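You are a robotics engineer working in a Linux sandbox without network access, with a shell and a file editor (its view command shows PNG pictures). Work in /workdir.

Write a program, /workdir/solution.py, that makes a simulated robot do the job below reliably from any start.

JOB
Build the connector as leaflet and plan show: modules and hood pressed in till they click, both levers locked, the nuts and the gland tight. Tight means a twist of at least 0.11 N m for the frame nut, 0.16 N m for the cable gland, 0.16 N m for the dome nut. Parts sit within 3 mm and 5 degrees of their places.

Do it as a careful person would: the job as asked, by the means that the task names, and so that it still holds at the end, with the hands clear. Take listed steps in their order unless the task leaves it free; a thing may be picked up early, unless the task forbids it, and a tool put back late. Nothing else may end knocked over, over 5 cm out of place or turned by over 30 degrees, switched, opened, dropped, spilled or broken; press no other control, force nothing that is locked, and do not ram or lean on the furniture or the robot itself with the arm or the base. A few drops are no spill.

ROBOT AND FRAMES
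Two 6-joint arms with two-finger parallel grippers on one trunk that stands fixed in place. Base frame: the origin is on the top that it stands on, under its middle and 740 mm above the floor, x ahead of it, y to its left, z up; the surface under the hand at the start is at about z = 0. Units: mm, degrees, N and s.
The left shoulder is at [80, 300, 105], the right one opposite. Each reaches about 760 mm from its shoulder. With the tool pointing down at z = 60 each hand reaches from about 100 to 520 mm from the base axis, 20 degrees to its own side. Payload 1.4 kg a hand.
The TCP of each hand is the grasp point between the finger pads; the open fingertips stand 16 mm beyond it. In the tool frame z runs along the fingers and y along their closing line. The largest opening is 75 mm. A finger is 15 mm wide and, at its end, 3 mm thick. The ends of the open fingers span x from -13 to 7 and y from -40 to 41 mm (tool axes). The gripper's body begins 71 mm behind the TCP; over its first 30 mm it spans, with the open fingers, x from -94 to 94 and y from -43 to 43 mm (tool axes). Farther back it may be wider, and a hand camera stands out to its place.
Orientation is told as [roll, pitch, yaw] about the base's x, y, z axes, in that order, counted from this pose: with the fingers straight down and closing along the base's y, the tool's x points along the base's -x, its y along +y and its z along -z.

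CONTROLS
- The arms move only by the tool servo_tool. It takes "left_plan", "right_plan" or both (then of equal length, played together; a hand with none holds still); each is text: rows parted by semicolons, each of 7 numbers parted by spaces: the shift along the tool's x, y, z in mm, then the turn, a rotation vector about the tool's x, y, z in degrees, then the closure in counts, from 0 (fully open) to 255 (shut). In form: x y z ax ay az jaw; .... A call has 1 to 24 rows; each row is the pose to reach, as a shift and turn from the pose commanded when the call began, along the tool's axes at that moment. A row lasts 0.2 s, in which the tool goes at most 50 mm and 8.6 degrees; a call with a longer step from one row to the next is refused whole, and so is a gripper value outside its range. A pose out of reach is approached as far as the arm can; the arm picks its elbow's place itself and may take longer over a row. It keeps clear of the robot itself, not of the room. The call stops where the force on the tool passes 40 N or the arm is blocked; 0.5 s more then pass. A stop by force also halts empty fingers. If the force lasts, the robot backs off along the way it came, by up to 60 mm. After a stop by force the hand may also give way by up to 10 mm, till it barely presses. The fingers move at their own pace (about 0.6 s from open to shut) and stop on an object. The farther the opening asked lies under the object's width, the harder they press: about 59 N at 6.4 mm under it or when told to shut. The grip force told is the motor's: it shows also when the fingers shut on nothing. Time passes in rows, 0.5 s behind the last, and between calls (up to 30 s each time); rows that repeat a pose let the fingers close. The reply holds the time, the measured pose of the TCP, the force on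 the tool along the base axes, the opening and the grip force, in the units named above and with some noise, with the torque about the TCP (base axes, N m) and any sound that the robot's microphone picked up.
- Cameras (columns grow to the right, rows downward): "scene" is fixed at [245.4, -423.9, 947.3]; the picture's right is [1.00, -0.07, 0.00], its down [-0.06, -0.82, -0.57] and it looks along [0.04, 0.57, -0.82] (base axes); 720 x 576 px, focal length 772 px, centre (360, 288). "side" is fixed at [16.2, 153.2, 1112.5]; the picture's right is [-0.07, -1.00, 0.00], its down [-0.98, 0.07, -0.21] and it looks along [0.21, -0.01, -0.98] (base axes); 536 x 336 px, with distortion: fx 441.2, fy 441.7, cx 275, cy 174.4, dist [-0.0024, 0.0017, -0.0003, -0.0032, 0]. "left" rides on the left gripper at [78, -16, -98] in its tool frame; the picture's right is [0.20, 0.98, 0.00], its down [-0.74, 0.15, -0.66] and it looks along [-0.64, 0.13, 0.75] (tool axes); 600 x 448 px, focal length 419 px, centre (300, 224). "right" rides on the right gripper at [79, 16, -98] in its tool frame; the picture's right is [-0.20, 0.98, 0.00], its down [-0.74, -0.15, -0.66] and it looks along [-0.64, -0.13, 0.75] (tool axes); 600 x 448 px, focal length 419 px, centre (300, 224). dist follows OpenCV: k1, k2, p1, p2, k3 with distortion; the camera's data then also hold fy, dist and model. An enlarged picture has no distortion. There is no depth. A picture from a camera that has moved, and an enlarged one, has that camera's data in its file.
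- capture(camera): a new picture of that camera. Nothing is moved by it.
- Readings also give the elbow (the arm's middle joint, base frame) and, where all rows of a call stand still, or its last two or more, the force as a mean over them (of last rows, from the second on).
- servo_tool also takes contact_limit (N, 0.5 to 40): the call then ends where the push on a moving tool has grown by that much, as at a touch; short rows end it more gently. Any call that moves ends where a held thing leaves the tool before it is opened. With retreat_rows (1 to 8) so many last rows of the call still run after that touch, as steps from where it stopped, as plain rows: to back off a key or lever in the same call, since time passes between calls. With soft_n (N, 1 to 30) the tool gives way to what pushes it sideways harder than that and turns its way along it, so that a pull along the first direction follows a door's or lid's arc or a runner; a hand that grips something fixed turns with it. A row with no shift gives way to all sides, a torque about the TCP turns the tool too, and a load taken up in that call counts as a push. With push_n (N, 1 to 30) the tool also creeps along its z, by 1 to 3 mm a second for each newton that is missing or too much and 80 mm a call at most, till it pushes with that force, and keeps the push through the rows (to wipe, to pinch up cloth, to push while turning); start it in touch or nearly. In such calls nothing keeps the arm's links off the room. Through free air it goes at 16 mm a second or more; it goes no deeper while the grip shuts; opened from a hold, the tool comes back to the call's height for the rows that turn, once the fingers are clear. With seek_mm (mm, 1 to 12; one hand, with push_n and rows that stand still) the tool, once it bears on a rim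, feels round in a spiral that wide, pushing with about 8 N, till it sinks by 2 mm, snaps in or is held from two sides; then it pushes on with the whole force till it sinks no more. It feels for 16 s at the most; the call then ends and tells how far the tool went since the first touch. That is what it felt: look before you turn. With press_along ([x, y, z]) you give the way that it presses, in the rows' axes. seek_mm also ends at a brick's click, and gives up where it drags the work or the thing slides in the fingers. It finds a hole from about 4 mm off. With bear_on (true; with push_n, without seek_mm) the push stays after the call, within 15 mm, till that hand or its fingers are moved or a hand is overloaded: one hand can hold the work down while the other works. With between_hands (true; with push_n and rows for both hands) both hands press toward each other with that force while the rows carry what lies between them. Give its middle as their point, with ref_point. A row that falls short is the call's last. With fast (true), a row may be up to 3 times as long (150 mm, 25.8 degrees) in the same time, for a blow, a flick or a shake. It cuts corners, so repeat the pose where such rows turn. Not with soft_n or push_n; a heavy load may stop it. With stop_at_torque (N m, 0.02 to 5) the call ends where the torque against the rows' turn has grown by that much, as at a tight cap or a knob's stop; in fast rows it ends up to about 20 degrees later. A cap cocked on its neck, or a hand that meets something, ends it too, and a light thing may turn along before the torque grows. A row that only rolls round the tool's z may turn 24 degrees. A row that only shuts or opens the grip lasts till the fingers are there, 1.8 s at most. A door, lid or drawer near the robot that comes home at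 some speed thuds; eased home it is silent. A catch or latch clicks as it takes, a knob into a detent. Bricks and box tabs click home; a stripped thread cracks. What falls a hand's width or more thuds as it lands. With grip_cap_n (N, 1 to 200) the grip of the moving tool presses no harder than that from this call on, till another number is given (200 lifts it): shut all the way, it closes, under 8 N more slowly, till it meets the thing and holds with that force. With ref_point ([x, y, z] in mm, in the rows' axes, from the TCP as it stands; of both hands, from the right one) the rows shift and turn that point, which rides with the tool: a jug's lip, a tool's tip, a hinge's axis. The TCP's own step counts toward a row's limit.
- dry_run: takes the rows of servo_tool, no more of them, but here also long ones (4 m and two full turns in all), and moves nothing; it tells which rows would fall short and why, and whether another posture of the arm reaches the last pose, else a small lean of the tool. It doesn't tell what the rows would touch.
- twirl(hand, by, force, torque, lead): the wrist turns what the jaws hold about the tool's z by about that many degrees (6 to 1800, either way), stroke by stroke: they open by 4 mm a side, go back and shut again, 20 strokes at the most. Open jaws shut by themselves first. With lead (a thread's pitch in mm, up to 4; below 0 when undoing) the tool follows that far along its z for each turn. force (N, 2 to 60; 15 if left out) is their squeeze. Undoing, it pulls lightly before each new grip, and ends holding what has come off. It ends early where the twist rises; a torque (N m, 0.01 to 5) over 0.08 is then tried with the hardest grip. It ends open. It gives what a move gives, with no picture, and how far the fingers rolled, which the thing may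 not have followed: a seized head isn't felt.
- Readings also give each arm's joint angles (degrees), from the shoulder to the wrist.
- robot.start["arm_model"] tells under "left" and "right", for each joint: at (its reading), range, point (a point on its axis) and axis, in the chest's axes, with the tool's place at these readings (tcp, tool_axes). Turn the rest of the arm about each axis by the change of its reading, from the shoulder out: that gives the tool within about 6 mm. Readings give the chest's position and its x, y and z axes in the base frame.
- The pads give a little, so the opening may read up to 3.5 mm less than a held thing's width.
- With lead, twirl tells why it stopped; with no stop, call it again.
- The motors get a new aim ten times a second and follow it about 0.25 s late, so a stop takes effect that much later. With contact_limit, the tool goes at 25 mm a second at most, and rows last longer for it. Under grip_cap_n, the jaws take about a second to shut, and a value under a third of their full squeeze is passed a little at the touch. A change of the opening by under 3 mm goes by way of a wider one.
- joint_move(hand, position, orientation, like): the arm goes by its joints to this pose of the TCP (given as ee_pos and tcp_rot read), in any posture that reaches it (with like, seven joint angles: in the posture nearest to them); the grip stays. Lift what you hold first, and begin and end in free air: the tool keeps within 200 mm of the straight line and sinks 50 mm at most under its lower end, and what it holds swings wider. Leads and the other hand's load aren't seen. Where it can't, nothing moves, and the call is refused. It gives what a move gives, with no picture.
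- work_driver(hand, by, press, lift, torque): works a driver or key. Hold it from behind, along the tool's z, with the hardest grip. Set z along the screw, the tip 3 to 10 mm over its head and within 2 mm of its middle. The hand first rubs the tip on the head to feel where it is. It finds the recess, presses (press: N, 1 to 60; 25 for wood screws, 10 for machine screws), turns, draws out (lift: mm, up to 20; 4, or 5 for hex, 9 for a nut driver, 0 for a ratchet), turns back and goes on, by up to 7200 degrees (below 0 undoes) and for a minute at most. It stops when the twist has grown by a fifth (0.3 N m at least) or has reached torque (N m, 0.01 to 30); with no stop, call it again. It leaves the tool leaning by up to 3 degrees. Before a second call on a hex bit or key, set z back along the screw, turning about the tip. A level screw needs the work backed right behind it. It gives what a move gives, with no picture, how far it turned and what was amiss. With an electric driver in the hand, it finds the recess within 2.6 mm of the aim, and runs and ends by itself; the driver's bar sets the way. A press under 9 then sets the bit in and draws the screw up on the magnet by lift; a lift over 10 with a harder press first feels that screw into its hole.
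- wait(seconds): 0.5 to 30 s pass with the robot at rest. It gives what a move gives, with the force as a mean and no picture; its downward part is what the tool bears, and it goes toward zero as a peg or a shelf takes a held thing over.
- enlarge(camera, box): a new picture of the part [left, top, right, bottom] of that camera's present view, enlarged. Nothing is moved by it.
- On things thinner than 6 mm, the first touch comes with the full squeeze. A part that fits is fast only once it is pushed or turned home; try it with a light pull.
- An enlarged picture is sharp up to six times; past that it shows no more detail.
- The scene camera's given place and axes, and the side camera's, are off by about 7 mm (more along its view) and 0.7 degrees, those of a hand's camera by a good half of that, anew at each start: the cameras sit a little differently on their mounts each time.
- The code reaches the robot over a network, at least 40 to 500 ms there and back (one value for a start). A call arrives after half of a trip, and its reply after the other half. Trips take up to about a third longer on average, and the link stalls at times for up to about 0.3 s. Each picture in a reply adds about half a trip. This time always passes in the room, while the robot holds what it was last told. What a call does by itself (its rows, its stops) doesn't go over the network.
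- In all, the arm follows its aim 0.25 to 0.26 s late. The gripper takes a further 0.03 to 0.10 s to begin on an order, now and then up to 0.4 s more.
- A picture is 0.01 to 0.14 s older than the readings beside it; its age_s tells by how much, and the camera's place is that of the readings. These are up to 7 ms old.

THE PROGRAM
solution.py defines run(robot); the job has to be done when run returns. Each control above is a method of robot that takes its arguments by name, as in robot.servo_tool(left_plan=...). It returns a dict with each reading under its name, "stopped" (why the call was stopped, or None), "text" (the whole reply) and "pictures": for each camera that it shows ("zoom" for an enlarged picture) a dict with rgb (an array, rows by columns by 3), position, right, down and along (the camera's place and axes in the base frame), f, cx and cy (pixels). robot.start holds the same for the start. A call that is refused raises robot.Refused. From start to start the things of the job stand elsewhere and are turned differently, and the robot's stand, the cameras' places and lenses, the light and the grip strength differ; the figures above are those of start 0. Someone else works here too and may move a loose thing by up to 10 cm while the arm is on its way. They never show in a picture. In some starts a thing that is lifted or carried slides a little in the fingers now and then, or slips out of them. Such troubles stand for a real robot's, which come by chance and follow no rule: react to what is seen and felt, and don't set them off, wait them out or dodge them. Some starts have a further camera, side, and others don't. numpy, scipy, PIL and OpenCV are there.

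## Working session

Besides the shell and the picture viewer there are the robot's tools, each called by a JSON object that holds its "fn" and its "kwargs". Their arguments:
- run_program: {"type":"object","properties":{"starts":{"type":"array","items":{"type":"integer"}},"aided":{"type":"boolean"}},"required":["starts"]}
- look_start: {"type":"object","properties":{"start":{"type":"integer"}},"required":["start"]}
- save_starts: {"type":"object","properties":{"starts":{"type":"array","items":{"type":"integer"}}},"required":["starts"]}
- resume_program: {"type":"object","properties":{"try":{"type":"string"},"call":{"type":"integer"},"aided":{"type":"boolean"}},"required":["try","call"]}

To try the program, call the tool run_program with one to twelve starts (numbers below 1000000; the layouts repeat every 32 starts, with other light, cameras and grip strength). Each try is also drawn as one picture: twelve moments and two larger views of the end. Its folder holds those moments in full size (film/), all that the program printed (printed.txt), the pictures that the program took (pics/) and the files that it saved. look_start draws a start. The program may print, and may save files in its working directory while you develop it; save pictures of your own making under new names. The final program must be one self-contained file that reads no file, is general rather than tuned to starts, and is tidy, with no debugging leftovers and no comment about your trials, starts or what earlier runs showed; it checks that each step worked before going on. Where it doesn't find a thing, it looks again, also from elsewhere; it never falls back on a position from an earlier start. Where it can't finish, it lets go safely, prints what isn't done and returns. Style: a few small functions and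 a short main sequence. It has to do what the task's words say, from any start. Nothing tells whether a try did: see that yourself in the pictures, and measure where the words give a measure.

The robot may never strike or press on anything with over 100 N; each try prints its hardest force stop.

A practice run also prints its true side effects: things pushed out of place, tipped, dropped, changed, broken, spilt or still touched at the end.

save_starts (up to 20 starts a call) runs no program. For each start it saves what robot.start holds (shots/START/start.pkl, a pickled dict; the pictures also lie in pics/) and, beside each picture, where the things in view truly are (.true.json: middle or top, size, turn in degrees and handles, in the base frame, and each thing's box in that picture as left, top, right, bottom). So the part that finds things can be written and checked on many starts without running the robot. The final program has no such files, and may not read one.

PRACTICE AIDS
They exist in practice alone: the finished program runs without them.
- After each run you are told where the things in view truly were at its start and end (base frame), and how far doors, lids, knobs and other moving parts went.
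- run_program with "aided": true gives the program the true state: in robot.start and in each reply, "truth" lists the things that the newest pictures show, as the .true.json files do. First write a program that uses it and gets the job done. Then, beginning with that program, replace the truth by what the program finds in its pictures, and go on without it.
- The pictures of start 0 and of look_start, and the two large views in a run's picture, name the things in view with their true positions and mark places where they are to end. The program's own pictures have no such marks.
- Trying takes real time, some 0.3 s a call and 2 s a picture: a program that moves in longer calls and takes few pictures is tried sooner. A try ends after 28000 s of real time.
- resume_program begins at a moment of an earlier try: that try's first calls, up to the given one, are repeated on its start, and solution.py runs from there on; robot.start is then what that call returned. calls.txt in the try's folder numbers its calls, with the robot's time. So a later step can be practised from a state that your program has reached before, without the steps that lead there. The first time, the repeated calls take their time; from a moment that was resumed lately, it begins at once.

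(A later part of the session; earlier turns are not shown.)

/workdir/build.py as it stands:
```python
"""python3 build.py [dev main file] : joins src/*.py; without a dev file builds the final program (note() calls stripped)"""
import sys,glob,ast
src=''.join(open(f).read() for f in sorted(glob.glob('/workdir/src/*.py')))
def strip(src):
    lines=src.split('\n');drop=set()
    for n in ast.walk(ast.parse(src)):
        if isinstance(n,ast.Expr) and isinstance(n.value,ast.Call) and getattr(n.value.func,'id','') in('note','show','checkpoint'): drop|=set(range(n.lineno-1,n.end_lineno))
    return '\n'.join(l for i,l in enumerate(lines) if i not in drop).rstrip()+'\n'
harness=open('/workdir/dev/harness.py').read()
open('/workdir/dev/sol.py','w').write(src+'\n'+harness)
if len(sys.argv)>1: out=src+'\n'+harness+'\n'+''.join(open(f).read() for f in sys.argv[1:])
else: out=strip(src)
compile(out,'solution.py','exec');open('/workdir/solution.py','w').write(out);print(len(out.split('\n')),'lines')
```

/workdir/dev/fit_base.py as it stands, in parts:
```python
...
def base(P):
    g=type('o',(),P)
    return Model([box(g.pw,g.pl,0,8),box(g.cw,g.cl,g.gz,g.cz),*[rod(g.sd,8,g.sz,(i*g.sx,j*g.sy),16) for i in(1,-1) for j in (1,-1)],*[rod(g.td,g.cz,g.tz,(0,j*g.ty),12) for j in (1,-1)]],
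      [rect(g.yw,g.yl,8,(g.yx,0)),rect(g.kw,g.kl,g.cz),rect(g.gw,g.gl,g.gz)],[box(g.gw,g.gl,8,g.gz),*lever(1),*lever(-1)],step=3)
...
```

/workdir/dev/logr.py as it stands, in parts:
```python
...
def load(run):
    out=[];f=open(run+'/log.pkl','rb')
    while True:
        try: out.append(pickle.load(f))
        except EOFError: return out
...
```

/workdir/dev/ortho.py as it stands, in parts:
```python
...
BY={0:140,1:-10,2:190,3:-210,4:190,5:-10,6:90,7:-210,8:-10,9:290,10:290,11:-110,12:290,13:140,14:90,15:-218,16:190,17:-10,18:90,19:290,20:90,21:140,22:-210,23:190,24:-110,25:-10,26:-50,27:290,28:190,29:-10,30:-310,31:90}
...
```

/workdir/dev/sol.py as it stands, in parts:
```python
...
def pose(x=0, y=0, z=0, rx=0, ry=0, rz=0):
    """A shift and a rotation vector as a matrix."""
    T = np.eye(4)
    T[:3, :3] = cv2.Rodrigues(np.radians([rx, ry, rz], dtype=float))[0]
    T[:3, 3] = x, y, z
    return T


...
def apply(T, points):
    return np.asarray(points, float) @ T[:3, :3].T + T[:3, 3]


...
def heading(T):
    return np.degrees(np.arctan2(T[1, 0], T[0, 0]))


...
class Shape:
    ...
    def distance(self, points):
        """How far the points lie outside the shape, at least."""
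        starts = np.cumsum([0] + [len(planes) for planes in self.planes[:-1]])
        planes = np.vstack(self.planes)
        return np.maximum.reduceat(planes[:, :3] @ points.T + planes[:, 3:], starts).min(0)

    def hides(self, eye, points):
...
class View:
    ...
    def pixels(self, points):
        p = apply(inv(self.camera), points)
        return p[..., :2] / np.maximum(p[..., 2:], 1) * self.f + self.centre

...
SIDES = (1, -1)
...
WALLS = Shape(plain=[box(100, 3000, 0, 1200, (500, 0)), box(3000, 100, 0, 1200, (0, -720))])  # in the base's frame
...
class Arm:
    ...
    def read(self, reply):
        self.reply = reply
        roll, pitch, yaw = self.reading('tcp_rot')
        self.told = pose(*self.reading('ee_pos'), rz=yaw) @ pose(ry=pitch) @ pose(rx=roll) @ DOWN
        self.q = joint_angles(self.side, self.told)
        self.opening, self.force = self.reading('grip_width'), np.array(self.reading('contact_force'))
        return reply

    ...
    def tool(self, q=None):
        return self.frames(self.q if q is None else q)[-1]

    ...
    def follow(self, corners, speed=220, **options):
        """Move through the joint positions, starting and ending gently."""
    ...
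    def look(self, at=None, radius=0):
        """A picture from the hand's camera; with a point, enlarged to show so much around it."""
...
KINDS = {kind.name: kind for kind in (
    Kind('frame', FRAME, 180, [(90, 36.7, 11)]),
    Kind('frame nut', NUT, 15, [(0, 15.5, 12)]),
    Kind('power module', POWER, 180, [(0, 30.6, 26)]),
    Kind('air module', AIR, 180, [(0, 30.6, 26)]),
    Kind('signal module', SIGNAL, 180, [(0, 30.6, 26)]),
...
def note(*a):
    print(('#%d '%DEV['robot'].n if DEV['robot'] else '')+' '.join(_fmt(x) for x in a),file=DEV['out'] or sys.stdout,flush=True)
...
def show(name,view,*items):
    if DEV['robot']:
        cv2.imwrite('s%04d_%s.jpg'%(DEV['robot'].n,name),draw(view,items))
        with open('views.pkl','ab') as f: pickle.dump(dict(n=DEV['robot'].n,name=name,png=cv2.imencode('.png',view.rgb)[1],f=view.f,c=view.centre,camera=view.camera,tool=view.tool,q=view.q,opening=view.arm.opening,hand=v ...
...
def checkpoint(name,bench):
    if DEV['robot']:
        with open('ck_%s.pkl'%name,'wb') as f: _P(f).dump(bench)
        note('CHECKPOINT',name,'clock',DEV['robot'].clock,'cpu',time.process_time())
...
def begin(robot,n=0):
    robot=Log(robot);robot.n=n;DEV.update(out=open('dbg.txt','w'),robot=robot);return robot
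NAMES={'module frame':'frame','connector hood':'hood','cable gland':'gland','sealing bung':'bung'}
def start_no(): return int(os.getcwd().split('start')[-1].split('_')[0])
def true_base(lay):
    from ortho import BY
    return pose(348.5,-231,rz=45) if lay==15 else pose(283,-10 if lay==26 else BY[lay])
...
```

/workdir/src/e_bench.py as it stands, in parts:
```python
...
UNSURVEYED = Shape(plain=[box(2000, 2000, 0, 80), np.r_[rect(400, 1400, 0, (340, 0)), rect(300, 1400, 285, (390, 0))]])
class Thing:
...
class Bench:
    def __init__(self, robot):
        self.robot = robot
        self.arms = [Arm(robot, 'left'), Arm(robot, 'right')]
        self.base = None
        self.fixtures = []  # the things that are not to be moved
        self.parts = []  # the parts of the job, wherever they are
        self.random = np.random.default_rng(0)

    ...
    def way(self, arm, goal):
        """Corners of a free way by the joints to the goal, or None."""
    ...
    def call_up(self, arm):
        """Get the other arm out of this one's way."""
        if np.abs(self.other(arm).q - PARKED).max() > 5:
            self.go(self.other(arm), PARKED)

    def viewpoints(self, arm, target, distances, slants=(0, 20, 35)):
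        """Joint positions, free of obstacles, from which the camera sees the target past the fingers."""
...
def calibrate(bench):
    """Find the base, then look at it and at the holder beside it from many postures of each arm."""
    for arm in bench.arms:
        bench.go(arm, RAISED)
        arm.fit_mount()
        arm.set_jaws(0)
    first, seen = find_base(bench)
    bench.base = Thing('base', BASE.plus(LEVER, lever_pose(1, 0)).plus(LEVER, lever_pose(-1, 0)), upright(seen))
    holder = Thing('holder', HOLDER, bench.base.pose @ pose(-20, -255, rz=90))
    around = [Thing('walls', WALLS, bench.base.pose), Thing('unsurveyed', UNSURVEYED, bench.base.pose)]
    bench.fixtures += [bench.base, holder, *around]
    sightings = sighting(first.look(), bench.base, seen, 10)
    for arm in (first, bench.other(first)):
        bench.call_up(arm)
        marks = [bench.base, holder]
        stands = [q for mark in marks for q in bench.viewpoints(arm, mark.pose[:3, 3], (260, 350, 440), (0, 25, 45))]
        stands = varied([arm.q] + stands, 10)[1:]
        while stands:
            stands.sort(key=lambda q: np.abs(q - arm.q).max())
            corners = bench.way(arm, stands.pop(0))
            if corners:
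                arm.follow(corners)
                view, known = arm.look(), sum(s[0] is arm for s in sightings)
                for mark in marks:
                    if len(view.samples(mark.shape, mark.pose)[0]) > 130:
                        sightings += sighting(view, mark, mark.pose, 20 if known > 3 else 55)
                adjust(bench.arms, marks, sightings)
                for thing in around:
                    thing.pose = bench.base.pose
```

```bash
cd /workdir && cat dev/harness.py dev/x_lib.py dev/m_x.py dev/m_cal.py dev/calls.py dev/mont.py; ls runs
```

```text
# ==== dev harness
import sys, pickle, time, io, os, traceback
sys.path.insert(0,'/workdir/dev')
from logr import Log
DEV={'out':None,'robot':None,'n':0}
def _fmt(a):
    if isinstance(a,(float,np.floating)): return '%.2f'%a
    if isinstance(a,np.ndarray): return '['+' '.join(('%.2f'%v if abs(v)<10 else '%.1f'%v) for v in a.ravel())+']'
    return str(a)
def note(*a):
    print(('#%d '%DEV['robot'].n if DEV['robot'] else '')+' '.join(_fmt(x) for x in a),file=DEV['out'] or sys.stdout,flush=True)
def draw(view,items,k=1):
    im=cv2.resize(view.rgb[:,:,::-1],None,fx=k,fy=k,interpolation=cv2.INTER_CUBIC)
    for i,(shape,T) in enumerate(items):
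        if T is None: continue
        for u in view.samples(shape,T)[1]: cv2.circle(im,tuple(((u+.5)*k*16-8).astype(int).tolist()),10,((0,255,0),(255,0,255),(0,255,255))[i%3],-1,cv2.LINE_AA,4)
    return im
def show(name,view,*items):
    if DEV['robot']:
        cv2.imwrite('s%04d_%s.jpg'%(DEV['robot'].n,name),draw(view,items))
        with open('views.pkl','ab') as f: pickle.dump(dict(n=DEV['robot'].n,name=name,png=cv2.imencode('.png',view.rgb)[1],f=view.f,c=view.centre,camera=view.camera,tool=view.tool,q=view.q,opening=view.arm.opening,hand=view.arm.name,poses=[T for _,T in items]),f)
def saved_views(run):
    f=open(f'/workdir/runs/{run}/views.pkl','rb')
    while True:
        try: d=pickle.load(f)
        except EOFError: return
        yield d
def as_view(d):
    v=View(dict(rgb=cv2.imdecode(d['png'],1),f=d['f'],cx=d['c'][0]+.5,cy=d['c'][1]+.5),d['camera']);v.tool=d['tool'];v.q=d['q'];v.arm=type('A',(),dict(opening=d['opening'],name=d['hand']))
    v.free=~v.cover(finger_shape(round(d['opening'])),v.tool,3);return v
class _P(pickle.Pickler):
    def persistent_id(s,o):
        if o is DEV['robot']: return 'robot'
        if isinstance(o,dict) and 'pictures' in o: return 'none'
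        if isinstance(o,(Shape,)) or type(o).__name__=='Kind':
            for k,v in globals().items():
                if v is o: return 'G'+k
        if isinstance(o,type) and o.__name__ in globals() and globals()[o.__name__] is o and o.__module__==Arm.__module__: return 'G'+o.__name__
class _U(pickle.Unpickler):
    def persistent_load(s,k): return DEV['robot'] if k=='robot' else None if k=='none' else globals()[k[1:]]
def checkpoint(name,bench):
    if DEV['robot']:
        with open('ck_%s.pkl'%name,'wb') as f: _P(f).dump(bench)
        note('CHECKPOINT',name,'clock',DEV['robot'].clock,'cpu',time.process_time())
def restore(path):
    b=_U(open(path,'rb')).load()
    return b
def begin(robot,n=0):
    robot=Log(robot);robot.n=n;DEV.update(out=open('dbg.txt','w'),robot=robot);return robot
NAMES={'module frame':'frame','connector hood':'hood','cable gland':'gland','sealing bung':'bung'}
def start_no(): return int(os.getcwd().split('start')[-1].split('_')[0])
def true_base(lay):
    from ortho import BY
    return pose(348.5,-231,rz=45) if lay==15 else pose(283,-10 if lay==26 else BY[lay])
def from_truth(bench,lay):
    TR=pickle.load(open('/workdir/truth_all.pkl','rb'))[lay];W=bench.base.pose@inv(true_base(lay))
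    bench.fixtures=[t for t in bench.fixtures if t.name!='unsurveyed']
    for t in TR:
        n=NAMES.get(t['name'],t['name'])
        if n in KINDS: bench.parts.append(Part(KINDS[n],W@pose(*t['centre'][:2],t['foot_top_z'][0],rz=t['yaw']-90*(n in('frame','hood')))))
        if n in('leaflet','module plan'): bench.fixtures.append(Thing(n,LEAFLET if n=='leaflet' else PLAN,W@pose(*t['centre'][:2],rz=t['yaw']+90)@pose(-t['size'][1]/2)))
def resume(robot,path,n):
    robot=begin(robot,n);bench=restore(path)
    for a in bench.arms:
        if a.name+'_ee_pos' in robot.start: a.read(robot.start)
        if a.name+'_ee_pos' in robot.start: a.anchor()
    return robot,bench
def extras(r):
    d={k:(v[:110] if isinstance(v,str) else v) for k,v in r.items() if not any(k.startswith(x) for x in('left_','right_','chest','text','pictures','truth','left joints','right joints','stopped in','clock','arm_model')) and v is not None}
    w=DEV.get('watch')
    if w and 'truth' in r: d['T']=[(*map(int,t['centre']),*((t['now'],) if 'now' in t else (int(t['yaw']),t['tilt']))) for t in r['truth'] if any(n in t['name'] for n in w) and t['centre'][2]>30]
    return d
def offline(run,ck):
    R=type('R',(),dict(n=0,Refused=Exception));DEV['robot']=R;b=restore(f'/workdir/runs/{run}/ck_{ck}.pkl');DEV['robot']=None;return b
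def why(bench,arm,q,opening=None):
    hand,links=arm.balls(q,opening);balls=np.vstack([hand,links[6:]-(0,0,0,8)]);out=[]
    for n,s,T in [('room',ROOM,np.eye(4))]+[(t.name,t.shape,t.pose) for t in bench.fixtures+bench.parts if t.pose is not None]:
        d=Shape().plus(s,T).distance(balls[:,:3])-balls[:,3];out.append((round(d.min(),1),n,int(d.argmin())-len(hand)))
    o=bench.other(arm);return sorted(out)[:3],round(ball_gap(balls,np.vstack(o.balls(o.q))[-45:])-10),round(ball_gap(hand,links[:9])+10),round(spare(q))
def watch(*n): DEV['watch']=n
def fetch(bench,name,seat,rise,k=0,leans=LEANS):
    part=[p for p in bench.parts if p.name==name and p.seat is None][k]
    plans=[(*plan_move(bench,a,part,[bench.base.pose@seat],rise,leans),a) for a in bench.arms]
    note([p[0] for p in plans]);cost,grasp,width,goal,arm=best_of(plans);note(arm.name,arm.joints(goal@grasp))
    take(bench,arm,part,grasp,width)
    bench.go(arm,arm.joints(pose(z=rise)@goal@inv(part.in_hand)))
    return arm,part,inv(bench.base.pose)@goal,width
def leave(bench,arm,part,seat,width,rise=40):
    arm.set_jaws(width+8);arm.load=None;part.seat=seat;part.pose=bench.base.pose@seat;arm.line(pose(z=rise)@arm.tool())
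    v=arm.look(part.pose[:3,3],70);show('left',v,(assembly(bench),bench.base.pose))
def lower(bench,arm,part,seat,h0):
    T=line_up(bench,arm,part,seat);arm.settle(pose(z=h0)@T,.7,3)
    T=line_up(bench,arm,part,seat);arm.settle(pose(z=h0)@T,.5,4)
    return T
def arc(bench,arm,centre,width,leans=(0,),skip=()):
    obstacles=bench.obstacles(*skip);best=(0,)
    for lean in leans:
        G=grasp_pose((0,0,0),lean);ok=[awkwardness(bench,arm,pose(*centre,rz=a)@G,1,width+9,obstacles)<np.inf and arm.joints(pose(*centre,rz=a)@G)[5] for a in range(0,360,10)]
        for s in range(36):
            n=0
            while n<35 and ok[(s-n)%36] and (n==0 or abs(ok[(s-n)%36]-ok[(s-n+1)%36])<40): n+=1
            if min(n,16)-abs(lean)/12>best[0]: best=(min(n,16)-abs(lean)/12,lean,s*10,(min(n,16)-1)*10)
    note('arc',best);_,lean,a0,span=best
    return [pose(*centre,rz=a0-k)@grasp_pose((0,0,0),lean) for k in np.linspace(0,span,int(span/7.5)+1)]
def strokes(bench,arm,poses,width,count,torque,sink=1.5,stops=3):
    for k in range(count):
        arm.set_jaws(width+9)
        i=int(np.argmin([norm(gap(arm.tool(),T)) for T in poses]))
        arm.trace(poses[i::-1]);arm.settle(poses[0],.8,2)
        arm.set_jaws(0);note('grip',arm.opening,gap(arm.tool(),poses[0]))
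        ok=arm.trace([pose(z=-sink*min(1,j/3))@T for j,T in enumerate(poses)][1:],stop_at_torque=torque)
        note('stroke',k,gap(poses[0],arm.tool())[5],ok);stops-=not ok
        if not stops: return
def see_work(bench,arm,view):
    work=assembly(bench)
    T,share,_=view.fit(work,bench.base.pose,leeway((3,3,2,.6,.6,.6)),(12,8,6,4,3,2,2));note('work',share,gap(bench.base.pose,T));show('work',view,(work,T));return T
def strokes(bench,arm,poses,width,count,torque,sink=1.5,stops=3):
    for k in range(count):
        arm.set_jaws(width+16)
        i=int(np.argmin([norm(gap(arm.tool(),T)) for T in poses]))
        arm.trace(poses[i::-1]);arm.settle(poses[0],.8,2)
        arm.set_jaws(0);note('grip',arm.opening,gap(arm.tool(),poses[0]))
        i=short=0
        while i<len(poses)-2:
            T0=arm.tool();ok=arm.trace([pose(z=-sink)@T for T in poses[i+1:]],stop_at_torque=torque)
            by=norm(gap(T0,arm.tool())[3:]);note('stroke',k,by,ok)
            if ok: break
            short=short+1 if by<15 else 0
            if short==stops-1: return
            i=int(np.argmin([norm(gap(arm.tool(),T)[3:]) for T in poses]))
def overtwist(arm,centre,steps):
    T0=arm.tool();tot=0
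    for d in steps:
        tot+=d;arm.follow([arm.joints(about(centre,(0,0,-tot))@T0)])
        note('   cmd',tot,'hand',norm(gap(T0,arm.tool())[3:]),'Tz',arm.reading('ft_torque')[2])
def run(robot):
    robot,bench=resume(robot,'/workdir/runs/033_start2/ck_dome2.pkl',680)
    try:
        arm,part,seat,width,T=bench.tmp;watch('dome','gland');arm.load=None;part.seat=pose(z=137);part.pose=bench.base.pose@part.seat
        arm.set_jaws(50);arm.line(pose(z=15)@arm.tool());v=arm.look();W=see_work(bench,arm,v);c=apply(W,(0,0,149));note(c)
        poses=arc(bench,arm,c,36,LEANS,skip=[p for p in bench.parts if p.name in('gland','bung','dome nut')]);bench.go(arm,arm.joints(pose(z=25)@poses[0]));arm.set_jaws(52);arm.settle(pose(z=10)@poses[0],1.5);arm.line(poses[0])
        strokes(bench,arm,poses,36,16,.25,sink=2.5);checkpoint('dome3',bench)
        overtwist(arm,c,[6]*14)
    except Exception: traceback.print_exc(file=sys.stdout)
def run(robot):
    robot=begin(robot);bench=Bench(robot)
    try:
        calibrate(bench);checkpoint('cal',bench)
        for arm in bench.arms: print(arm.name,arm.errors)
        print(bench.base.pose[:3,3],heading(bench.base.pose),gap(bench.base.pose,bench.fixtures[1].pose),robot.clock,robot.n)
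    except Exception: traceback.print_exc(file=sys.stdout)
import sys;sys.path.insert(0,'/workdir/dev')
import logr,glob,re
run=glob.glob('/workdir/runs/'+sys.argv[1]+'*')[0];a,b=int(sys.argv[2]),int(sys.argv[3]);h=sys.argv[4] if len(sys.argv)>4 else 'left'
for n,name,kw,d,t in logr.load(run):
    if a<=n<=b:
        extra={k:v for k,v in d.items() if not re.match('left_|right_|chest|text|pictures|clock|truth|arm_model|taken',k) and v is not None}
        plan=kw.get(h+'_plan','').split(';')
        print(n,name,len(plan),plan[-1],{k:v for k,v in kw.items() if 'plan' not in k and k not in('box','camera')},'|',d.get('clock'),d.get(h+'_ee_pos'),d.get(h+'_grip_width'),d.get(h+'_contact_force'),extra if name not in('enlarge','capture') else '')
import sys,cv2,numpy as np
def montage(ims,cols,w=None,labels=None):
    w=w or max(i.shape[1] for i in ims); ims=[cv2.resize(i,(w,int(round(i.shape[0]*w/i.shape[1]))),interpolation=cv2.INTER_AREA) for i in ims]
    h=max(i.shape[0] for i in ims); W=np.zeros((-(-len(ims)//cols)*h,cols*w,3),np.uint8)
    for k,i in enumerate(ims):
        if labels: cv2.putText(i,str(labels[k]),(3,14),0,0.5,(0,0,0),3);cv2.putText(i,str(labels[k]),(3,14),0,0.5,(0,255,255),1)
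        W[k//cols*h:k//cols*h+i.shape[0],k%cols*w:k%cols*w+w]=i
    return W
if __name__=='__main__':
    cols,w=int(sys.argv[1]),int(sys.argv[2]);fs=sys.argv[3:]
    cv2.imwrite('/workdir/pics/m.png',montage([cv2.imread(f) for f in fs],cols,w,[f.split('/')[-1][:-4] for f in fs]))
002_start1
004_start4
005_start4
006_start4
007_start2
008_start5
009_start2
010_start0
011_start15
011_start5
011_start9
012_start5
013_start5
014_start5
015_start5
016_start5
017_start2
018_start2
019_start2
020_start2
021_start2
022_start2
023_start2
024_start2
025_start2
026_start2
027_start2
028_start2
029_start2
030_start2
031_start2
032_start2
033_start2
034_start2
```

View /workdir/start0/pics/000_scene.png

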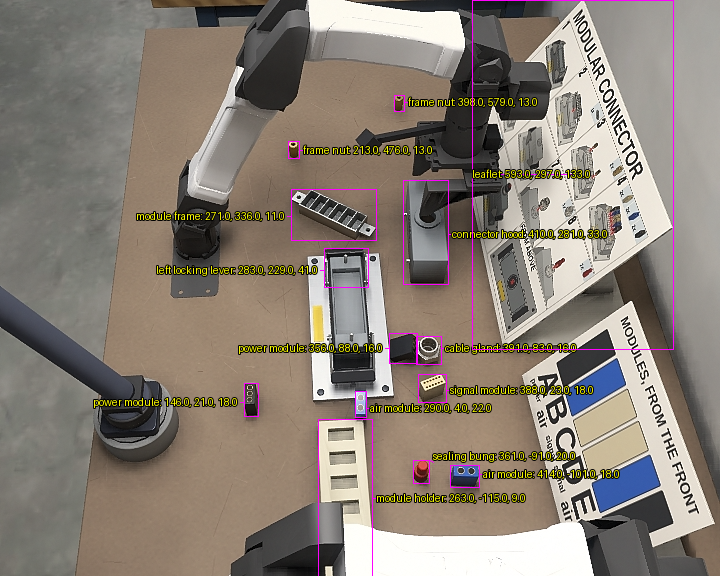

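```bash
cd /workdir && ls runs/010_start0 runs/010_start0/pics | head -80; cat dev/logr.py; python3 - <<'E'
import pickle
T=pickle.load(open('truth_all.pkl','rb'))
for t in T[3]: print(t)
E
```

```text
runs/010_start0:
calls.txt
dbg.txt
film
film.png
log.pkl
pics
printed.txt
solution.py

runs/010_start0/pics:
000_left.json
000_left.png
000_right.json
000_right.png
000_scene.json
000_scene.png
000_side.json
000_side.png
003_left.json
003_left.png
004_right.json
004_right.png
010_left.json
010_left.png
012_left.json
012_left.png
014_left.json
014_left.png
017_left.json
017_left.png
019_left.json
019_left.png
022_left.json
022_left.png
024_left.json
024_left.png
026_left.json
026_left.png
029_left.json
029_left.png
031_left.json
031_left.png
034_left.json
034_left.png
036_left.json
036_left.png
038_left.json
038_left.png
041_left.json
041_left.png
043_left.json
043_left.png
048_right.json
048_right.png
051_right.json
051_right.png
053_right.json
053_right.png
055_right.json
055_right.png
058_right.json
058_right.png
060_right.json
060_right.png
063_right.json
063_right.png
065_right.json
065_right.png
067_right.json
067_right.png
070_right.json
070_right.png
072_right.json
072_right.png
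075_right.json
075_right.png
077_right.json
077_right.png
079_right.json
import pickle,sys,atexit,time,numpy as np
np.set_printoptions(precision=2,suppress=True,linewidth=200)
class Log:
    """wraps the robot, logs every call to log.pkl"""
    def __init__(s,robot):
        s.r=robot;s.start=robot.start;s.Refused=robot.Refused;s.n=0;s.f=open('log.pkl','wb');s.tag='';s.put('start',{},robot.start)
    def put(s,name,kw,r):
        d={k:v for k,v in r.items() if k!='pictures'}
        d['pictures']={c:{k:v for k,v in p.items() if k!='rgb'} for c,p in r.get('pictures',{}).items()}
        pickle.dump((s.n,name,kw,d,s.tag),s.f);s.f.flush();s.last=r;s.clock=r.get('clock',s.__dict__.get('clock',0))
    def __getattr__(s,name):
        def call(**kw):
            s.n+=1
            r=getattr(s.r,name)(**kw);s.put(name,kw,r);return r
        return call
def load(run):
    out=[];f=open(run+'/log.pkl','rb')
    while True:
        try: out.append(pickle.load(f))
        except EOFError: return out
def views(run):
    import cv2,glob
    out=[];last=None
    for n,name,kw,d,tag in load(run):
        if 'left_ee_pos' in d: last=d
        if name=='start': continue
        for c,p in d['pictures'].items():
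            out.append(dict(p,n=n,cam=kw.get('camera'),zoom=c=='zoom',file=f'{run}/pics/{n:03d}_{c}.png',read=last,tag=tag,truth=d.get('truth')))
    fs=sorted([f for f in glob.glob(run+'/pics/*.png') if not f.split('/')[-1].startswith('000_')],key=lambda f:int(f.split('/')[-1].split('_')[0]))
    for v,f in zip(out,fs): v['file']=f
    return out
def rgb(v):
    import cv2
    if 'rgb' not in v: v['rgb']=cv2.imread(v['file'])[:,:,::-1].copy()
    return v
{'name': 'module frame', 'centre': [174.0, 24.0, 11.0], 'size': [144.0, 37.0, 22.0], 'yaw': 100.0, 'tilt': 0, 'foot_top_z': [0.0, 22.0]}
{'name': 'sealing bung', 'centre': [467.0, -391.0, 20.0], 'size': [18.0, 18.0, 40.0], 'yaw': -37.0, 'tilt': 0, 'foot_top_z': [0.0, 40.0]}
{'name': 'frame nut', 'centre': [412.0, -118.0, 13.0], 'size': [16.0, 16.0, 26.0], 'yaw': 45.0, 'tilt': 0, 'foot_top_z': [0.0, 26.0]}
{'name': 'frame nut', 'centre': [245.0, 287.0, 13.0], 'size': [16.0, 16.0, 26.0], 'yaw': 8.0, 'tilt': 0, 'foot_top_z': [0.0, 26.0]}
{'name': 'power module', 'centre': [487.0, -452.0, 18.0], 'size': [14.0, 31.0, 36.0], 'yaw': -59.0, 'tilt': 0, 'foot_top_z': [0.0, 36.0]}
{'name': 'air module', 'centre': [173.0, -163.0, 18.0], 'size': [14.0, 31.0, 36.0], 'yaw': -5.0, 'tilt': 0, 'foot_top_z': [0.0, 36.0]}
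{'name': 'signal module', 'centre': [156.0, -417.0, 18.0], 'size': [14.0, 31.0, 36.0], 'yaw': 32.0, 'tilt': 0, 'foot_top_z': [0.0, 36.0]}
{'name': 'signal module', 'centre': [331.0, -197.0, 26.0], 'size': [14.0, 31.0, 36.0], 'yaw': 130.0, 'tilt': 0, 'foot_top_z': [8.0, 44.0]}
{'name': 'air module', 'centre': [190.0, -314.0, 18.0], 'size': [14.0, 31.0, 36.0], 'yaw': 86.0, 'tilt': 0, 'foot_top_z': [0.0, 36.0]}
{'name': 'power module', 'centre': [200.0, -175.0, 7.0], 'size': [14.0, 31.0, 36.0], 'yaw': -27.0, 'tilt': 90, 'foot_top_z': [0.0, 14.0]}
{'name': 'connector hood', 'centre': [317.0, 30.0, 33.0], 'size': [155.0, 62.0, 65.0], 'yaw': -17.0, 'tilt': 0, 'foot_top_z': [0.0, 65.0]}
{'name': 'cable gland', 'centre': [342.0, -516.0, 16.0], 'size': [32.0, 37.0, 31.0], 'yaw': 10.0, 'tilt': 0, 'foot_top_z': [0.0, 31.0]}
{'name': 'dome nut', 'centre': [392.0, -223.0, 11.0], 'size': [36.0, 36.0, 22.0], 'yaw': 173.0, 'tilt': 0, 'foot_top_z': [0.0, 23.0]}
{'name': 'right locking lever', 'centre': [283.0, -299.0, 41.0], 'handles': [[283.0, -312.0, 34.0]], 'moves': 'turns', 'axis': [1.0, 0.0, 0.0], 'pivot': [283.0, -255.0, 42.0], 'now': 35.0, 'shut_open': [0.0, 35.0]}
{'name': 'left locking lever', 'centre': [283.0, -121.0, 41.0], 'handles': [[283.0, -108.0, 34.0]], 'moves': 'turns', 'axis': [-1.0, 0.0, 0.0], 'pivot': [283.0, -165.0, 42.0], 'now': 35.0, 'shut_open': [0.0, 35.0]}
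{'name': 'module holder', 'centre': [263.0, -465.0, 9.0], 'size': [200.0, 60.0, 18.0], 'yaw': -90.0, 'tilt': 0, 'foot_top_z': [0.0, 18.0]}
```

```bash
cd /workdir && ls shots/0 shots/0/pics; cat dev/ortho.py; grep -n "adjust\|CHECK" runs/017_start2/dbg.txt | tail -5; cat runs/034_start2/printed.txt | head; ls runs/034_start2
```

```text
shots/0:
pics
start.pkl

shots/0/pics:
000_left.json
000_left.png
000_left.true.json
000_right.json
000_right.png
000_right.true.json
000_scene.json
000_scene.png
000_scene.true.json
000_side.json
000_side.png
000_side.true.json
import sys;sys.path.insert(0,'/workdir/dev')
from vis import *;from mont import montage
import pickle
BY={0:140,1:-10,2:190,3:-210,4:190,5:-10,6:90,7:-210,8:-10,9:290,10:290,11:-110,12:290,13:140,14:90,15:-218,16:190,17:-10,18:90,19:290,20:90,21:140,22:-210,23:190,24:-110,25:-10,26:-50,27:290,28:190,29:-10,30:-310,31:90}
if __name__=='__main__':
  ims=[];k=5.5
  for s in range(32):
    d=pickle.load(open(f'shots/{s}/start.pkl','rb'))
    xs=np.arange(950,-350,-k);ys=np.arange(1350,-1350,-k);G=np.stack([*np.meshgrid(xs,ys,indexing='ij'),np.zeros((len(xs),len(ys)))],-1);out=0
    for c in ('side','scene'):
        w=View(d['pictures'][c]);u=w.px(apply(inv(w.T),G)).astype(np.float32);im=cv2.remap(w.rgb[:,:,::-1].copy(),u[...,0],u[...,1],cv2.INTER_LINEAR);out=np.where(im.any(2)[...,None],im,out).astype(np.uint8)
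    for y in range(-1200,1201,300): cv2.line(out,(int((1350-y)/k),0),(int((1350-y)/k),12),(0,0,255) if y else (0,255,0),2)
    for y in (300,-300): cv2.circle(out,(int((1350-y)/k),int(890/k)),4,(0,255,0),-1)
    ims.append(out)
  cv2.imwrite('pics/m.png',montage(ims,4,None,list(range(32))))
47:#57 adjust [1.37 3.87 1.81 2.36 0.74 0.95 1.41 1.38 1.82 4.62 2.52 0.85 0.62 1.67 1.99 1.48 1.90 0.89 0.99 3.09 2.63 1.11 0.94]
49:#60 adjust [1.32 3.89 1.84 2.19 0.97 0.96 1.61 1.16 1.64 4.56 2.49 1.08 0.62 1.91 2.11 1.47 2.72 0.52 1.04 2.57 3.37 1.51 1.29 2.61]
50:#60 CHECKPOINT cal clock 146.80 cpu 61.23
63:#90 CHECKPOINT frame clock 203.60 cpu 74.26
81:#119 CHECKPOINT nut clock 235.30 cpu 77.25
calls.txt
ck_dome3.pkl
dbg.txt
film
film.png
log.pkl
pics
printed.txt
s0685_work.jpg
solution.py
views.pkl
```

```bash
cd /workdir && python3 dev/mont.py 5 360 $(ls runs/010_start0/pics/0[1-4]*_left.png | head -15) && python3 - <<'E'
import pickle,numpy as np,cv2,sys
sys.path.insert(0,'dev')
from ortho import BY
T=pickle.load(open('truth_all.pkl','rb'))
im=np.full((700,1400,3),255,np.uint8)
def P(x,y): return (int(700-y*0.8),int(600-x*0.8))
col={'module frame':(0,0,0),'connector hood':(120,120,120)}
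for l in range(32):
    for t in T[l]:
        if 'lever' in t['name'] or 'holder' in t['name']: continue
        c=col.get(t['name'],(0,0,255))
        if t['name'] in('leaflet','module plan'): c=(255,0,0)
        cv2.circle(im,P(*t['centre'][:2]),3,c,-1)
for y in(300,-300):
    cv2.circle(im,P(60,y),10,(0,200,0),-1)
    for r in(150,300,450,550): cv2.circle(im,P(60,y),int(r*.8),(0,200,0),1)
cv2.imwrite('pics/a.png',im)
E
```

```text
(no output)
```

View /workdir/pics/m.png

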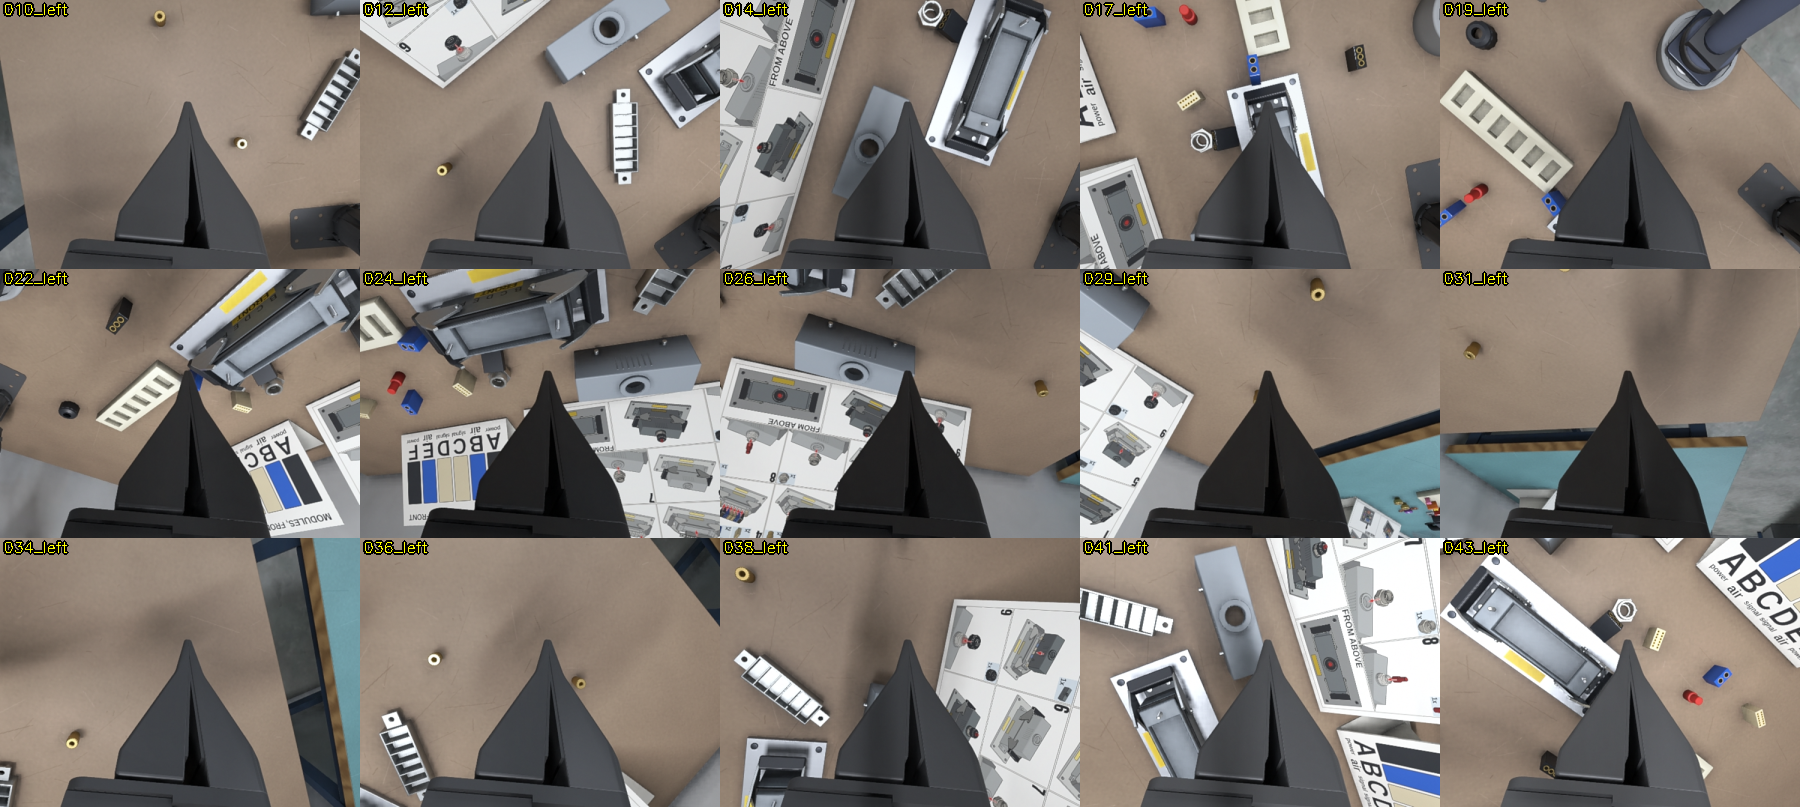

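View /workdir/pics/a.png

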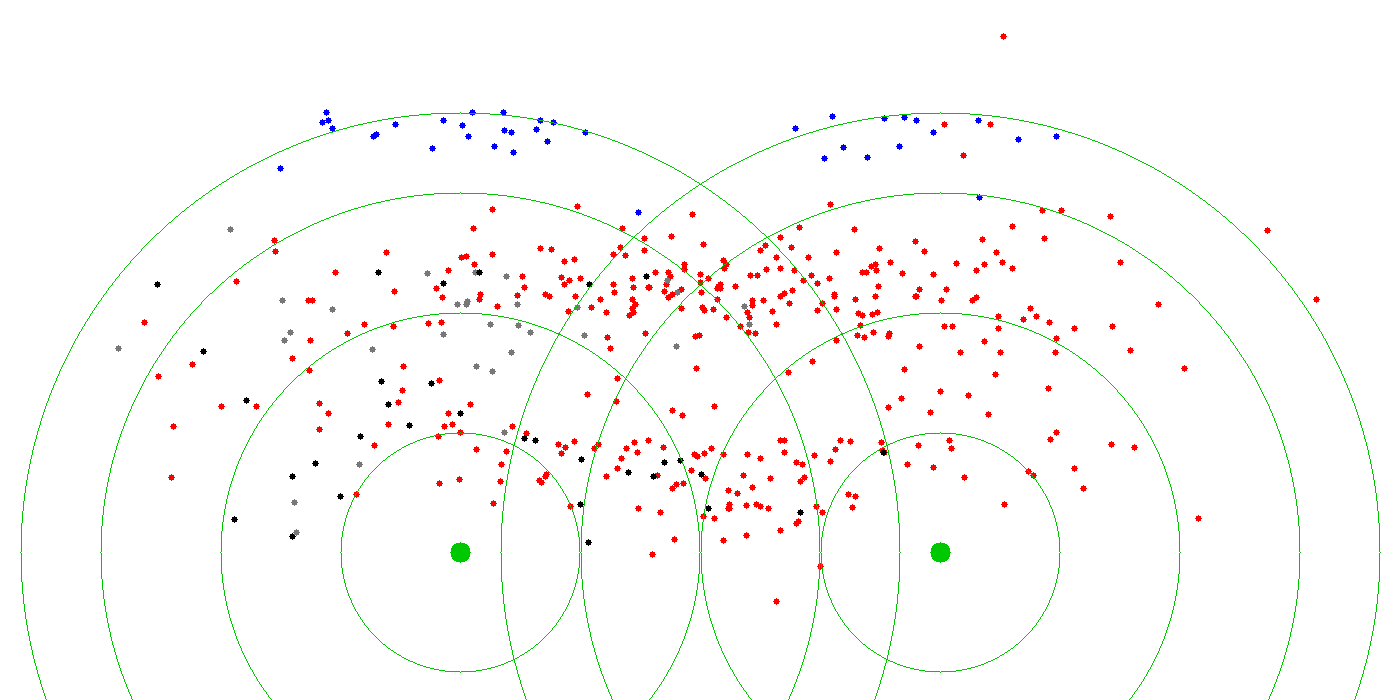

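```bash
cd /workdir && for d in runs/011_*; do stat -c '%y %n' $d/solution.py $d/pics/000_left.png $d/dbg.txt $d/film.png; done; sed -n 1,50p runs/017_start2/dbg.txt | cut -c1-170 | grep -v sighting | head -40; python3 - <<'E'
import pickle,numpy as np,sys
sys.path.insert(0,'dev')
from sol import *
T=pickle.load(open('truth_all.pkl','rb'))
for l in range(32):
    B=inv(true_base(l));o=[]
    for t in T[l]:
        if t['name'] in('leaflet','module plan'):
            P=B@pose(*t['centre'][:2],rz=t['yaw']+90)@pose(-t['size'][1]/2);o.append((t['name'][0],int(P[0,3]),int(P[1,3]),int(heading(P))))
    print(l,o,end='; ')
E
```

```text
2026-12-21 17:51:44.656621087 +0000 runs/011_start15/solution.py
1970-01-01 00:00:00.000000000 +0000 runs/011_start15/pics/000_left.png
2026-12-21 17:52:13.922209479 +0000 runs/011_start15/dbg.txt
1970-01-01 00:00:00.000000000 +0000 runs/011_start15/film.png
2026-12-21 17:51:46.477799199 +0000 runs/011_start5/solution.py
1970-01-01 00:00:00.000000000 +0000 runs/011_start5/pics/000_left.png
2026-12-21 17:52:12.710209479 +0000 runs/011_start5/dbg.txt
1970-01-01 00:00:00.000000000 +0000 runs/011_start5/film.png
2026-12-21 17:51:45.459068303 +0000 runs/011_start9/solution.py
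1970-01-01 00:00:00.000000000 +0000 runs/011_start9/pics/000_left.png
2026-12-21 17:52:08.246209479 +0000 runs/011_start9/dbg.txt
1970-01-01 00:00:00.000000000 +0000 runs/011_start9/film.png
#3 mount left 75 75.10 0.88 [2.54 -3.15 0.29 0.24 0.24 -0.10]
#5 mount left 40 39.80 0.87 [2.87 -3.18 -0.26 0.30 0.32 -0.05]
#7 mount left 14 13.90 0.87 [2.88 -3.17 -0.23 0.34 0.38 0.02]
#11 mount right 75 74.70 0.85 [1.89 1.65 -0.79 -0.33 -0.15 0.35]
#13 mount right 40 39.90 0.86 [1.79 1.78 -0.70 -0.27 -0.18 0.54]
#15 mount right 14 14.10 0.86 [1.70 1.77 -0.64 -0.27 -0.20 0.52]
#19 base? 0.68 [289.3 193.1 -2.20] -1.30
#22 adjust [1.66 3.31]
#24 adjust [0.64 2.85 1.12]
#26 adjust [0.85 2.73 0.76 1.08]
#28 adjust [0.86 2.90 0.64 1.63 0.60 1.14]
#30 adjust [0.82 2.99 0.54 1.93 0.59 1.00 0.67 0.57]
#32 adjust [0.86 3.22 0.77 1.63 0.79 1.13 1.12 0.74 2.23]
#34 adjust [1.10 3.74 1.77 1.58 1.08 0.98 1.63 0.98 1.54 4.49]
#36 adjust [0.97 3.89 1.81 1.96 1.33 0.92 1.78 1.00 1.51 4.53 2.53]
#38 adjust [1.19 3.89 1.89 2.11 0.94 0.86 1.56 1.13 1.64 4.62 2.57 1.03 0.66]
#42 adjust [1.08 3.88 1.89 2.03 0.93 0.77 1.53 1.10 1.69 4.75 2.75 0.97 0.70 4.13]
#44 adjust [1.18 3.88 1.88 2.11 0.93 0.86 1.55 1.13 1.65 4.64 2.58 1.02 0.67 0.84 1.33]
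#46 adjust [1.29 3.88 1.83 2.29 0.76 0.90 1.41 1.33 1.80 4.65 2.54 0.84 0.64 1.18 1.52 0.79 1.38]
#48 adjust [1.30 3.88 1.84 2.30 0.76 0.91 1.42 1.33 1.79 4.63 2.53 0.85 0.64 1.43 1.66 0.52 1.27 0.74]
#50 adjust [1.32 3.88 1.83 2.32 0.75 0.91 1.41 1.35 1.80 4.62 2.54 0.85 0.63 1.68 1.85 0.53 1.43 0.80 0.72]
#53 adjust [1.35 3.88 1.82 2.32 0.78 0.93 1.44 1.34 1.79 4.61 2.52 0.88 0.61 1.40 1.85 0.56 1.65 0.99 0.73 2.69]
#55 adjust [1.36 3.88 1.81 2.33 0.79 0.95 1.45 1.34 1.79 4.61 2.49 0.90 0.61 1.64 2.03 1.37 1.78 0.86 0.98 3.09 2.72 1.18]
#57 adjust [1.37 3.87 1.81 2.36 0.74 0.95 1.41 1.38 1.82 4.62 2.52 0.85 0.62 1.67 1.99 1.48 1.90 0.89 0.99 3.09 2.63 1.11 0.94]
#60 adjust [1.32 3.89 1.84 2.19 0.97 0.96 1.61 1.16 1.64 4.56 2.49 1.08 0.62 1.91 2.11 1.47 2.72 0.52 1.04 2.57 3.37 1.51 1.29 2.61]
#60 CHECKPOINT cal clock 146.80 cpu 61.23
0 [('l', 213, 155, 1)]; 1 [('m', 248, -247, 2)]; 2 [('l', 202, 222, -5)]; 3 []; 4 [('l', 215, 197, -4)]; 5 [('m', 212, -235, -3)]; 6 [('l', 179, 146, -2), ('m', 198, -292, -5)]; 7 []; 8 [('l', 208, 217, -2), ('m', 250, -161, 5)]; 9 [('l', 217, 190, -5)]; 10 [('l', 160, 232, 1)]; 11 [('m', 222, -300, 10)]; 12 [('l', 229, 168, 5)]; 13 [('l', 229, 150, -4)]; 14 [('l', 204, 140, 3), ('m', 211, -265, -3)]; 15 [('l', 217, 120, 1)]; 16 [('l', 200, 218, 0)]; 17 [('m', 148, -340, 1), ('l', 220, 217, -5)]; 18 [('l', 189, 185, -11)]; 19 [('l', 210, 174, -3)]; 20 [('l', 229, 150, 3), ('m', 197, -252, 5)]; 21 [('l', 200, 149, 0)]; 22 [('m', 227, -254, 14)]; 23 [('l', 188, 118, 16)]; 24 [('m', 249, -213, -20)]; 25 [('m', 245, -247, -10), ('l', 218, 182, 6)]; 26 [('l', 194, 211, -6), ('m', 248, -211, -8)]; 27 [('l', 219, 180, -4)]; 28 [('l', 220, 132, -1)]; 29 [('m', 230, -280, -1), ('l', 204, 146, 4)]; 30 [('l', 210, 180, 6)]; 31 [('l', 207, 156, -1)];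 
```

```bash
cd /workdir && cat > src/f_survey.py <<'E'
# ---------------------------------------------------------------- finding the loose things

CELLS = np.stack(np.meshgrid(np.arange(-285, 260, 15), np.arange(-540, 541, 15), 10), -1).reshape(-1, 3)


def mask_arms(bench, view):
    """Take the pixels that the arms cover out of the view."""
    mask = np.zeros(view.free.shape, np.uint8)
    for arm in bench.arms:
        hand, links = arm.balls(arm.q)
        balls = links if arm is view.arm else np.vstack([hand + (0, 0, 0, 8), links])
        depths = apply(inv(view.camera), balls[:, :3])[:, 2]
        for at, radius, depth in zip(view.pixels(balls[:, :3]), balls[:, 3], depths):
            if depth > 110:
                cv2.circle(mask, at.round().astype(int).tolist(), int(1.15 * radius * view.f / depth), 1, -1)
    view.free &= mask == 0


def in_sight(view, points, obstacles):
    at = view.pixels(points).round().astype(int)
    ok = (at > 30).all(1) & (at < view.size - 30).all(1) & (norm(points - view.camera[:3, 3], axis=1) < 520)
    ok[ok] = cv2.erode(view.free.astype(np.uint8), np.ones((31, 31)))[at[ok, 1], at[ok, 0]]
    ok[ok] = ~obstacles.hides(view.camera[:3, 3], points[ok])
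    return ok


def view_of(bench, target, distances=(340, 420)):
    """Go to a posture from which a hand's camera sees the target, and take a picture; None if there is none."""
    obstacles = bench.obstacles(bench.unsurveyed)
    for arm in sorted(bench.arms, key=lambda arm: -arm.side * target[1] - 60 * (arm is bench.busy)):
        stands = [q for q in bench.viewpoints(arm, target, distances)
                  if not obstacles.hides((arm.tool(q) @ arm.mount)[:3, 3], target[None])[0]]
        stands.sort(key=lambda q: np.abs(q - arm.q).max() / 3 + norm((arm.tool(q) @ arm.mount)[:2, 3] - target[:2]) / 3
                    + bench.random.normal(0, 10))
        for q in stands[:3]:
            bench.call_up(arm)
            corners = bench.way(arm, q)
            if corners and arm.follow(corners):
                view = arm.look()
                mask_arms(bench, view)
                return view


def sweep(bench, hope):
    """Pictures of the table, the most hopeful cells that have not been seen first."""
    cells, obstacles = apply(bench.base.pose, CELLS), bench.obstacles(bench.unsurveyed)
    reach = np.min([norm(cells[:, :2] - (60, 300 * side), axis=1) for side in SIDES], 0)
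    hope = hope * (obstacles.distance(cells + (0, 0, 3)) > 0) * (reach < 680) * (reach > 70) * (cells[:, 0] > -20)
    while hope.any():
        live = np.flatnonzero(hope)
        near = cdist(cells[live], cells[live]) < 150
        best = (near @ hope[live]).argmax()
        view = view_of(bench, cells[live[best]])
        note('sweep', CELLS[live[best]], len(live), view is not None and view.q)
        hope[norm(cells - cells[live[best]], axis=1) < 40] = 0
        if view is not None:
            hope[in_sight(view, cells, obstacles)] = 0
            yield view
E
python3 - <<'E'
import re
p='/workdir/src/e_bench.py';s=open(p).read()
s=s.replace("""        self.base = None
""","""        self.busy = None  # the arm that is at work
        self.base = self.unsurveyed = None
""")
s=s.replace("""        \"\"\"Get the other arm out of this one's way.\"\"\"
""","""        \"\"\"Get the other arm out of this one's way.\"\"\"
        self.busy = arm
""")
s=s.replace("""    around = [Thing('walls', WALLS, bench.base.pose), Thing('unsurveyed', UNSURVEYED, bench.base.pose)]
""","""    bench.unsurveyed = Thing('unsurveyed', UNSURVEYED, bench.base.pose)
    around = [Thing('walls', WALLS, bench.base.pose), bench.unsurveyed]
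""")
s=s.replace("""                view, known = arm.look(), sum(s[0] is arm for s in sightings)
""","""                view, known = arm.look(), sum(s[0] is arm for s in sightings)
                show('cal', view)
""")
open(p,'w').write(s)
E
cat > dev/m_sv.py <<'E'
def run(robot):
    robot=begin(robot);bench=Bench(robot)
    try:
        calibrate(bench);checkpoint('cal',bench)
        lay=start_no()%32
        TR=pickle.load(open('/workdir/truth_all.pkl','rb'))[lay];W=bench.base.pose@inv(true_base(lay))
        todo={i:(apply(W,t['centre']),2) for i,t in enumerate(TR) if NAMES.get(t['name'],t['name']) in KINDS}
        for at in((230,175,40),(240,-250,40)):
            v=view_of(bench,apply(bench.base.pose,at),(400,460))
            if v: show('board',v)
        k=0
        for v in sweep(bench,np.exp(-(CELLS[:,1]/500)**2-(CELLS[:,0]/250)**2)):
            show('sweep',v);k+=1
            for i,(c,n) in todo.items():
                if n and in_sight(v,c[None],bench.obstacles(bench.unsurveyed))[0]:
                    todo[i]=(c,n-1);show('zoom%d'%i,v.arm.look(c,KINDS[NAMES.get(TR[i]['name'],TR[i]['name'])].radius+25))
            if k>15: break
        print(k,robot.clock,robot.n,time.process_time())
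    except Exception: traceback.print_exc(file=sys.stdout)
E
python3 build.py dev/m_sv.py
```

```text
1031 lines
```

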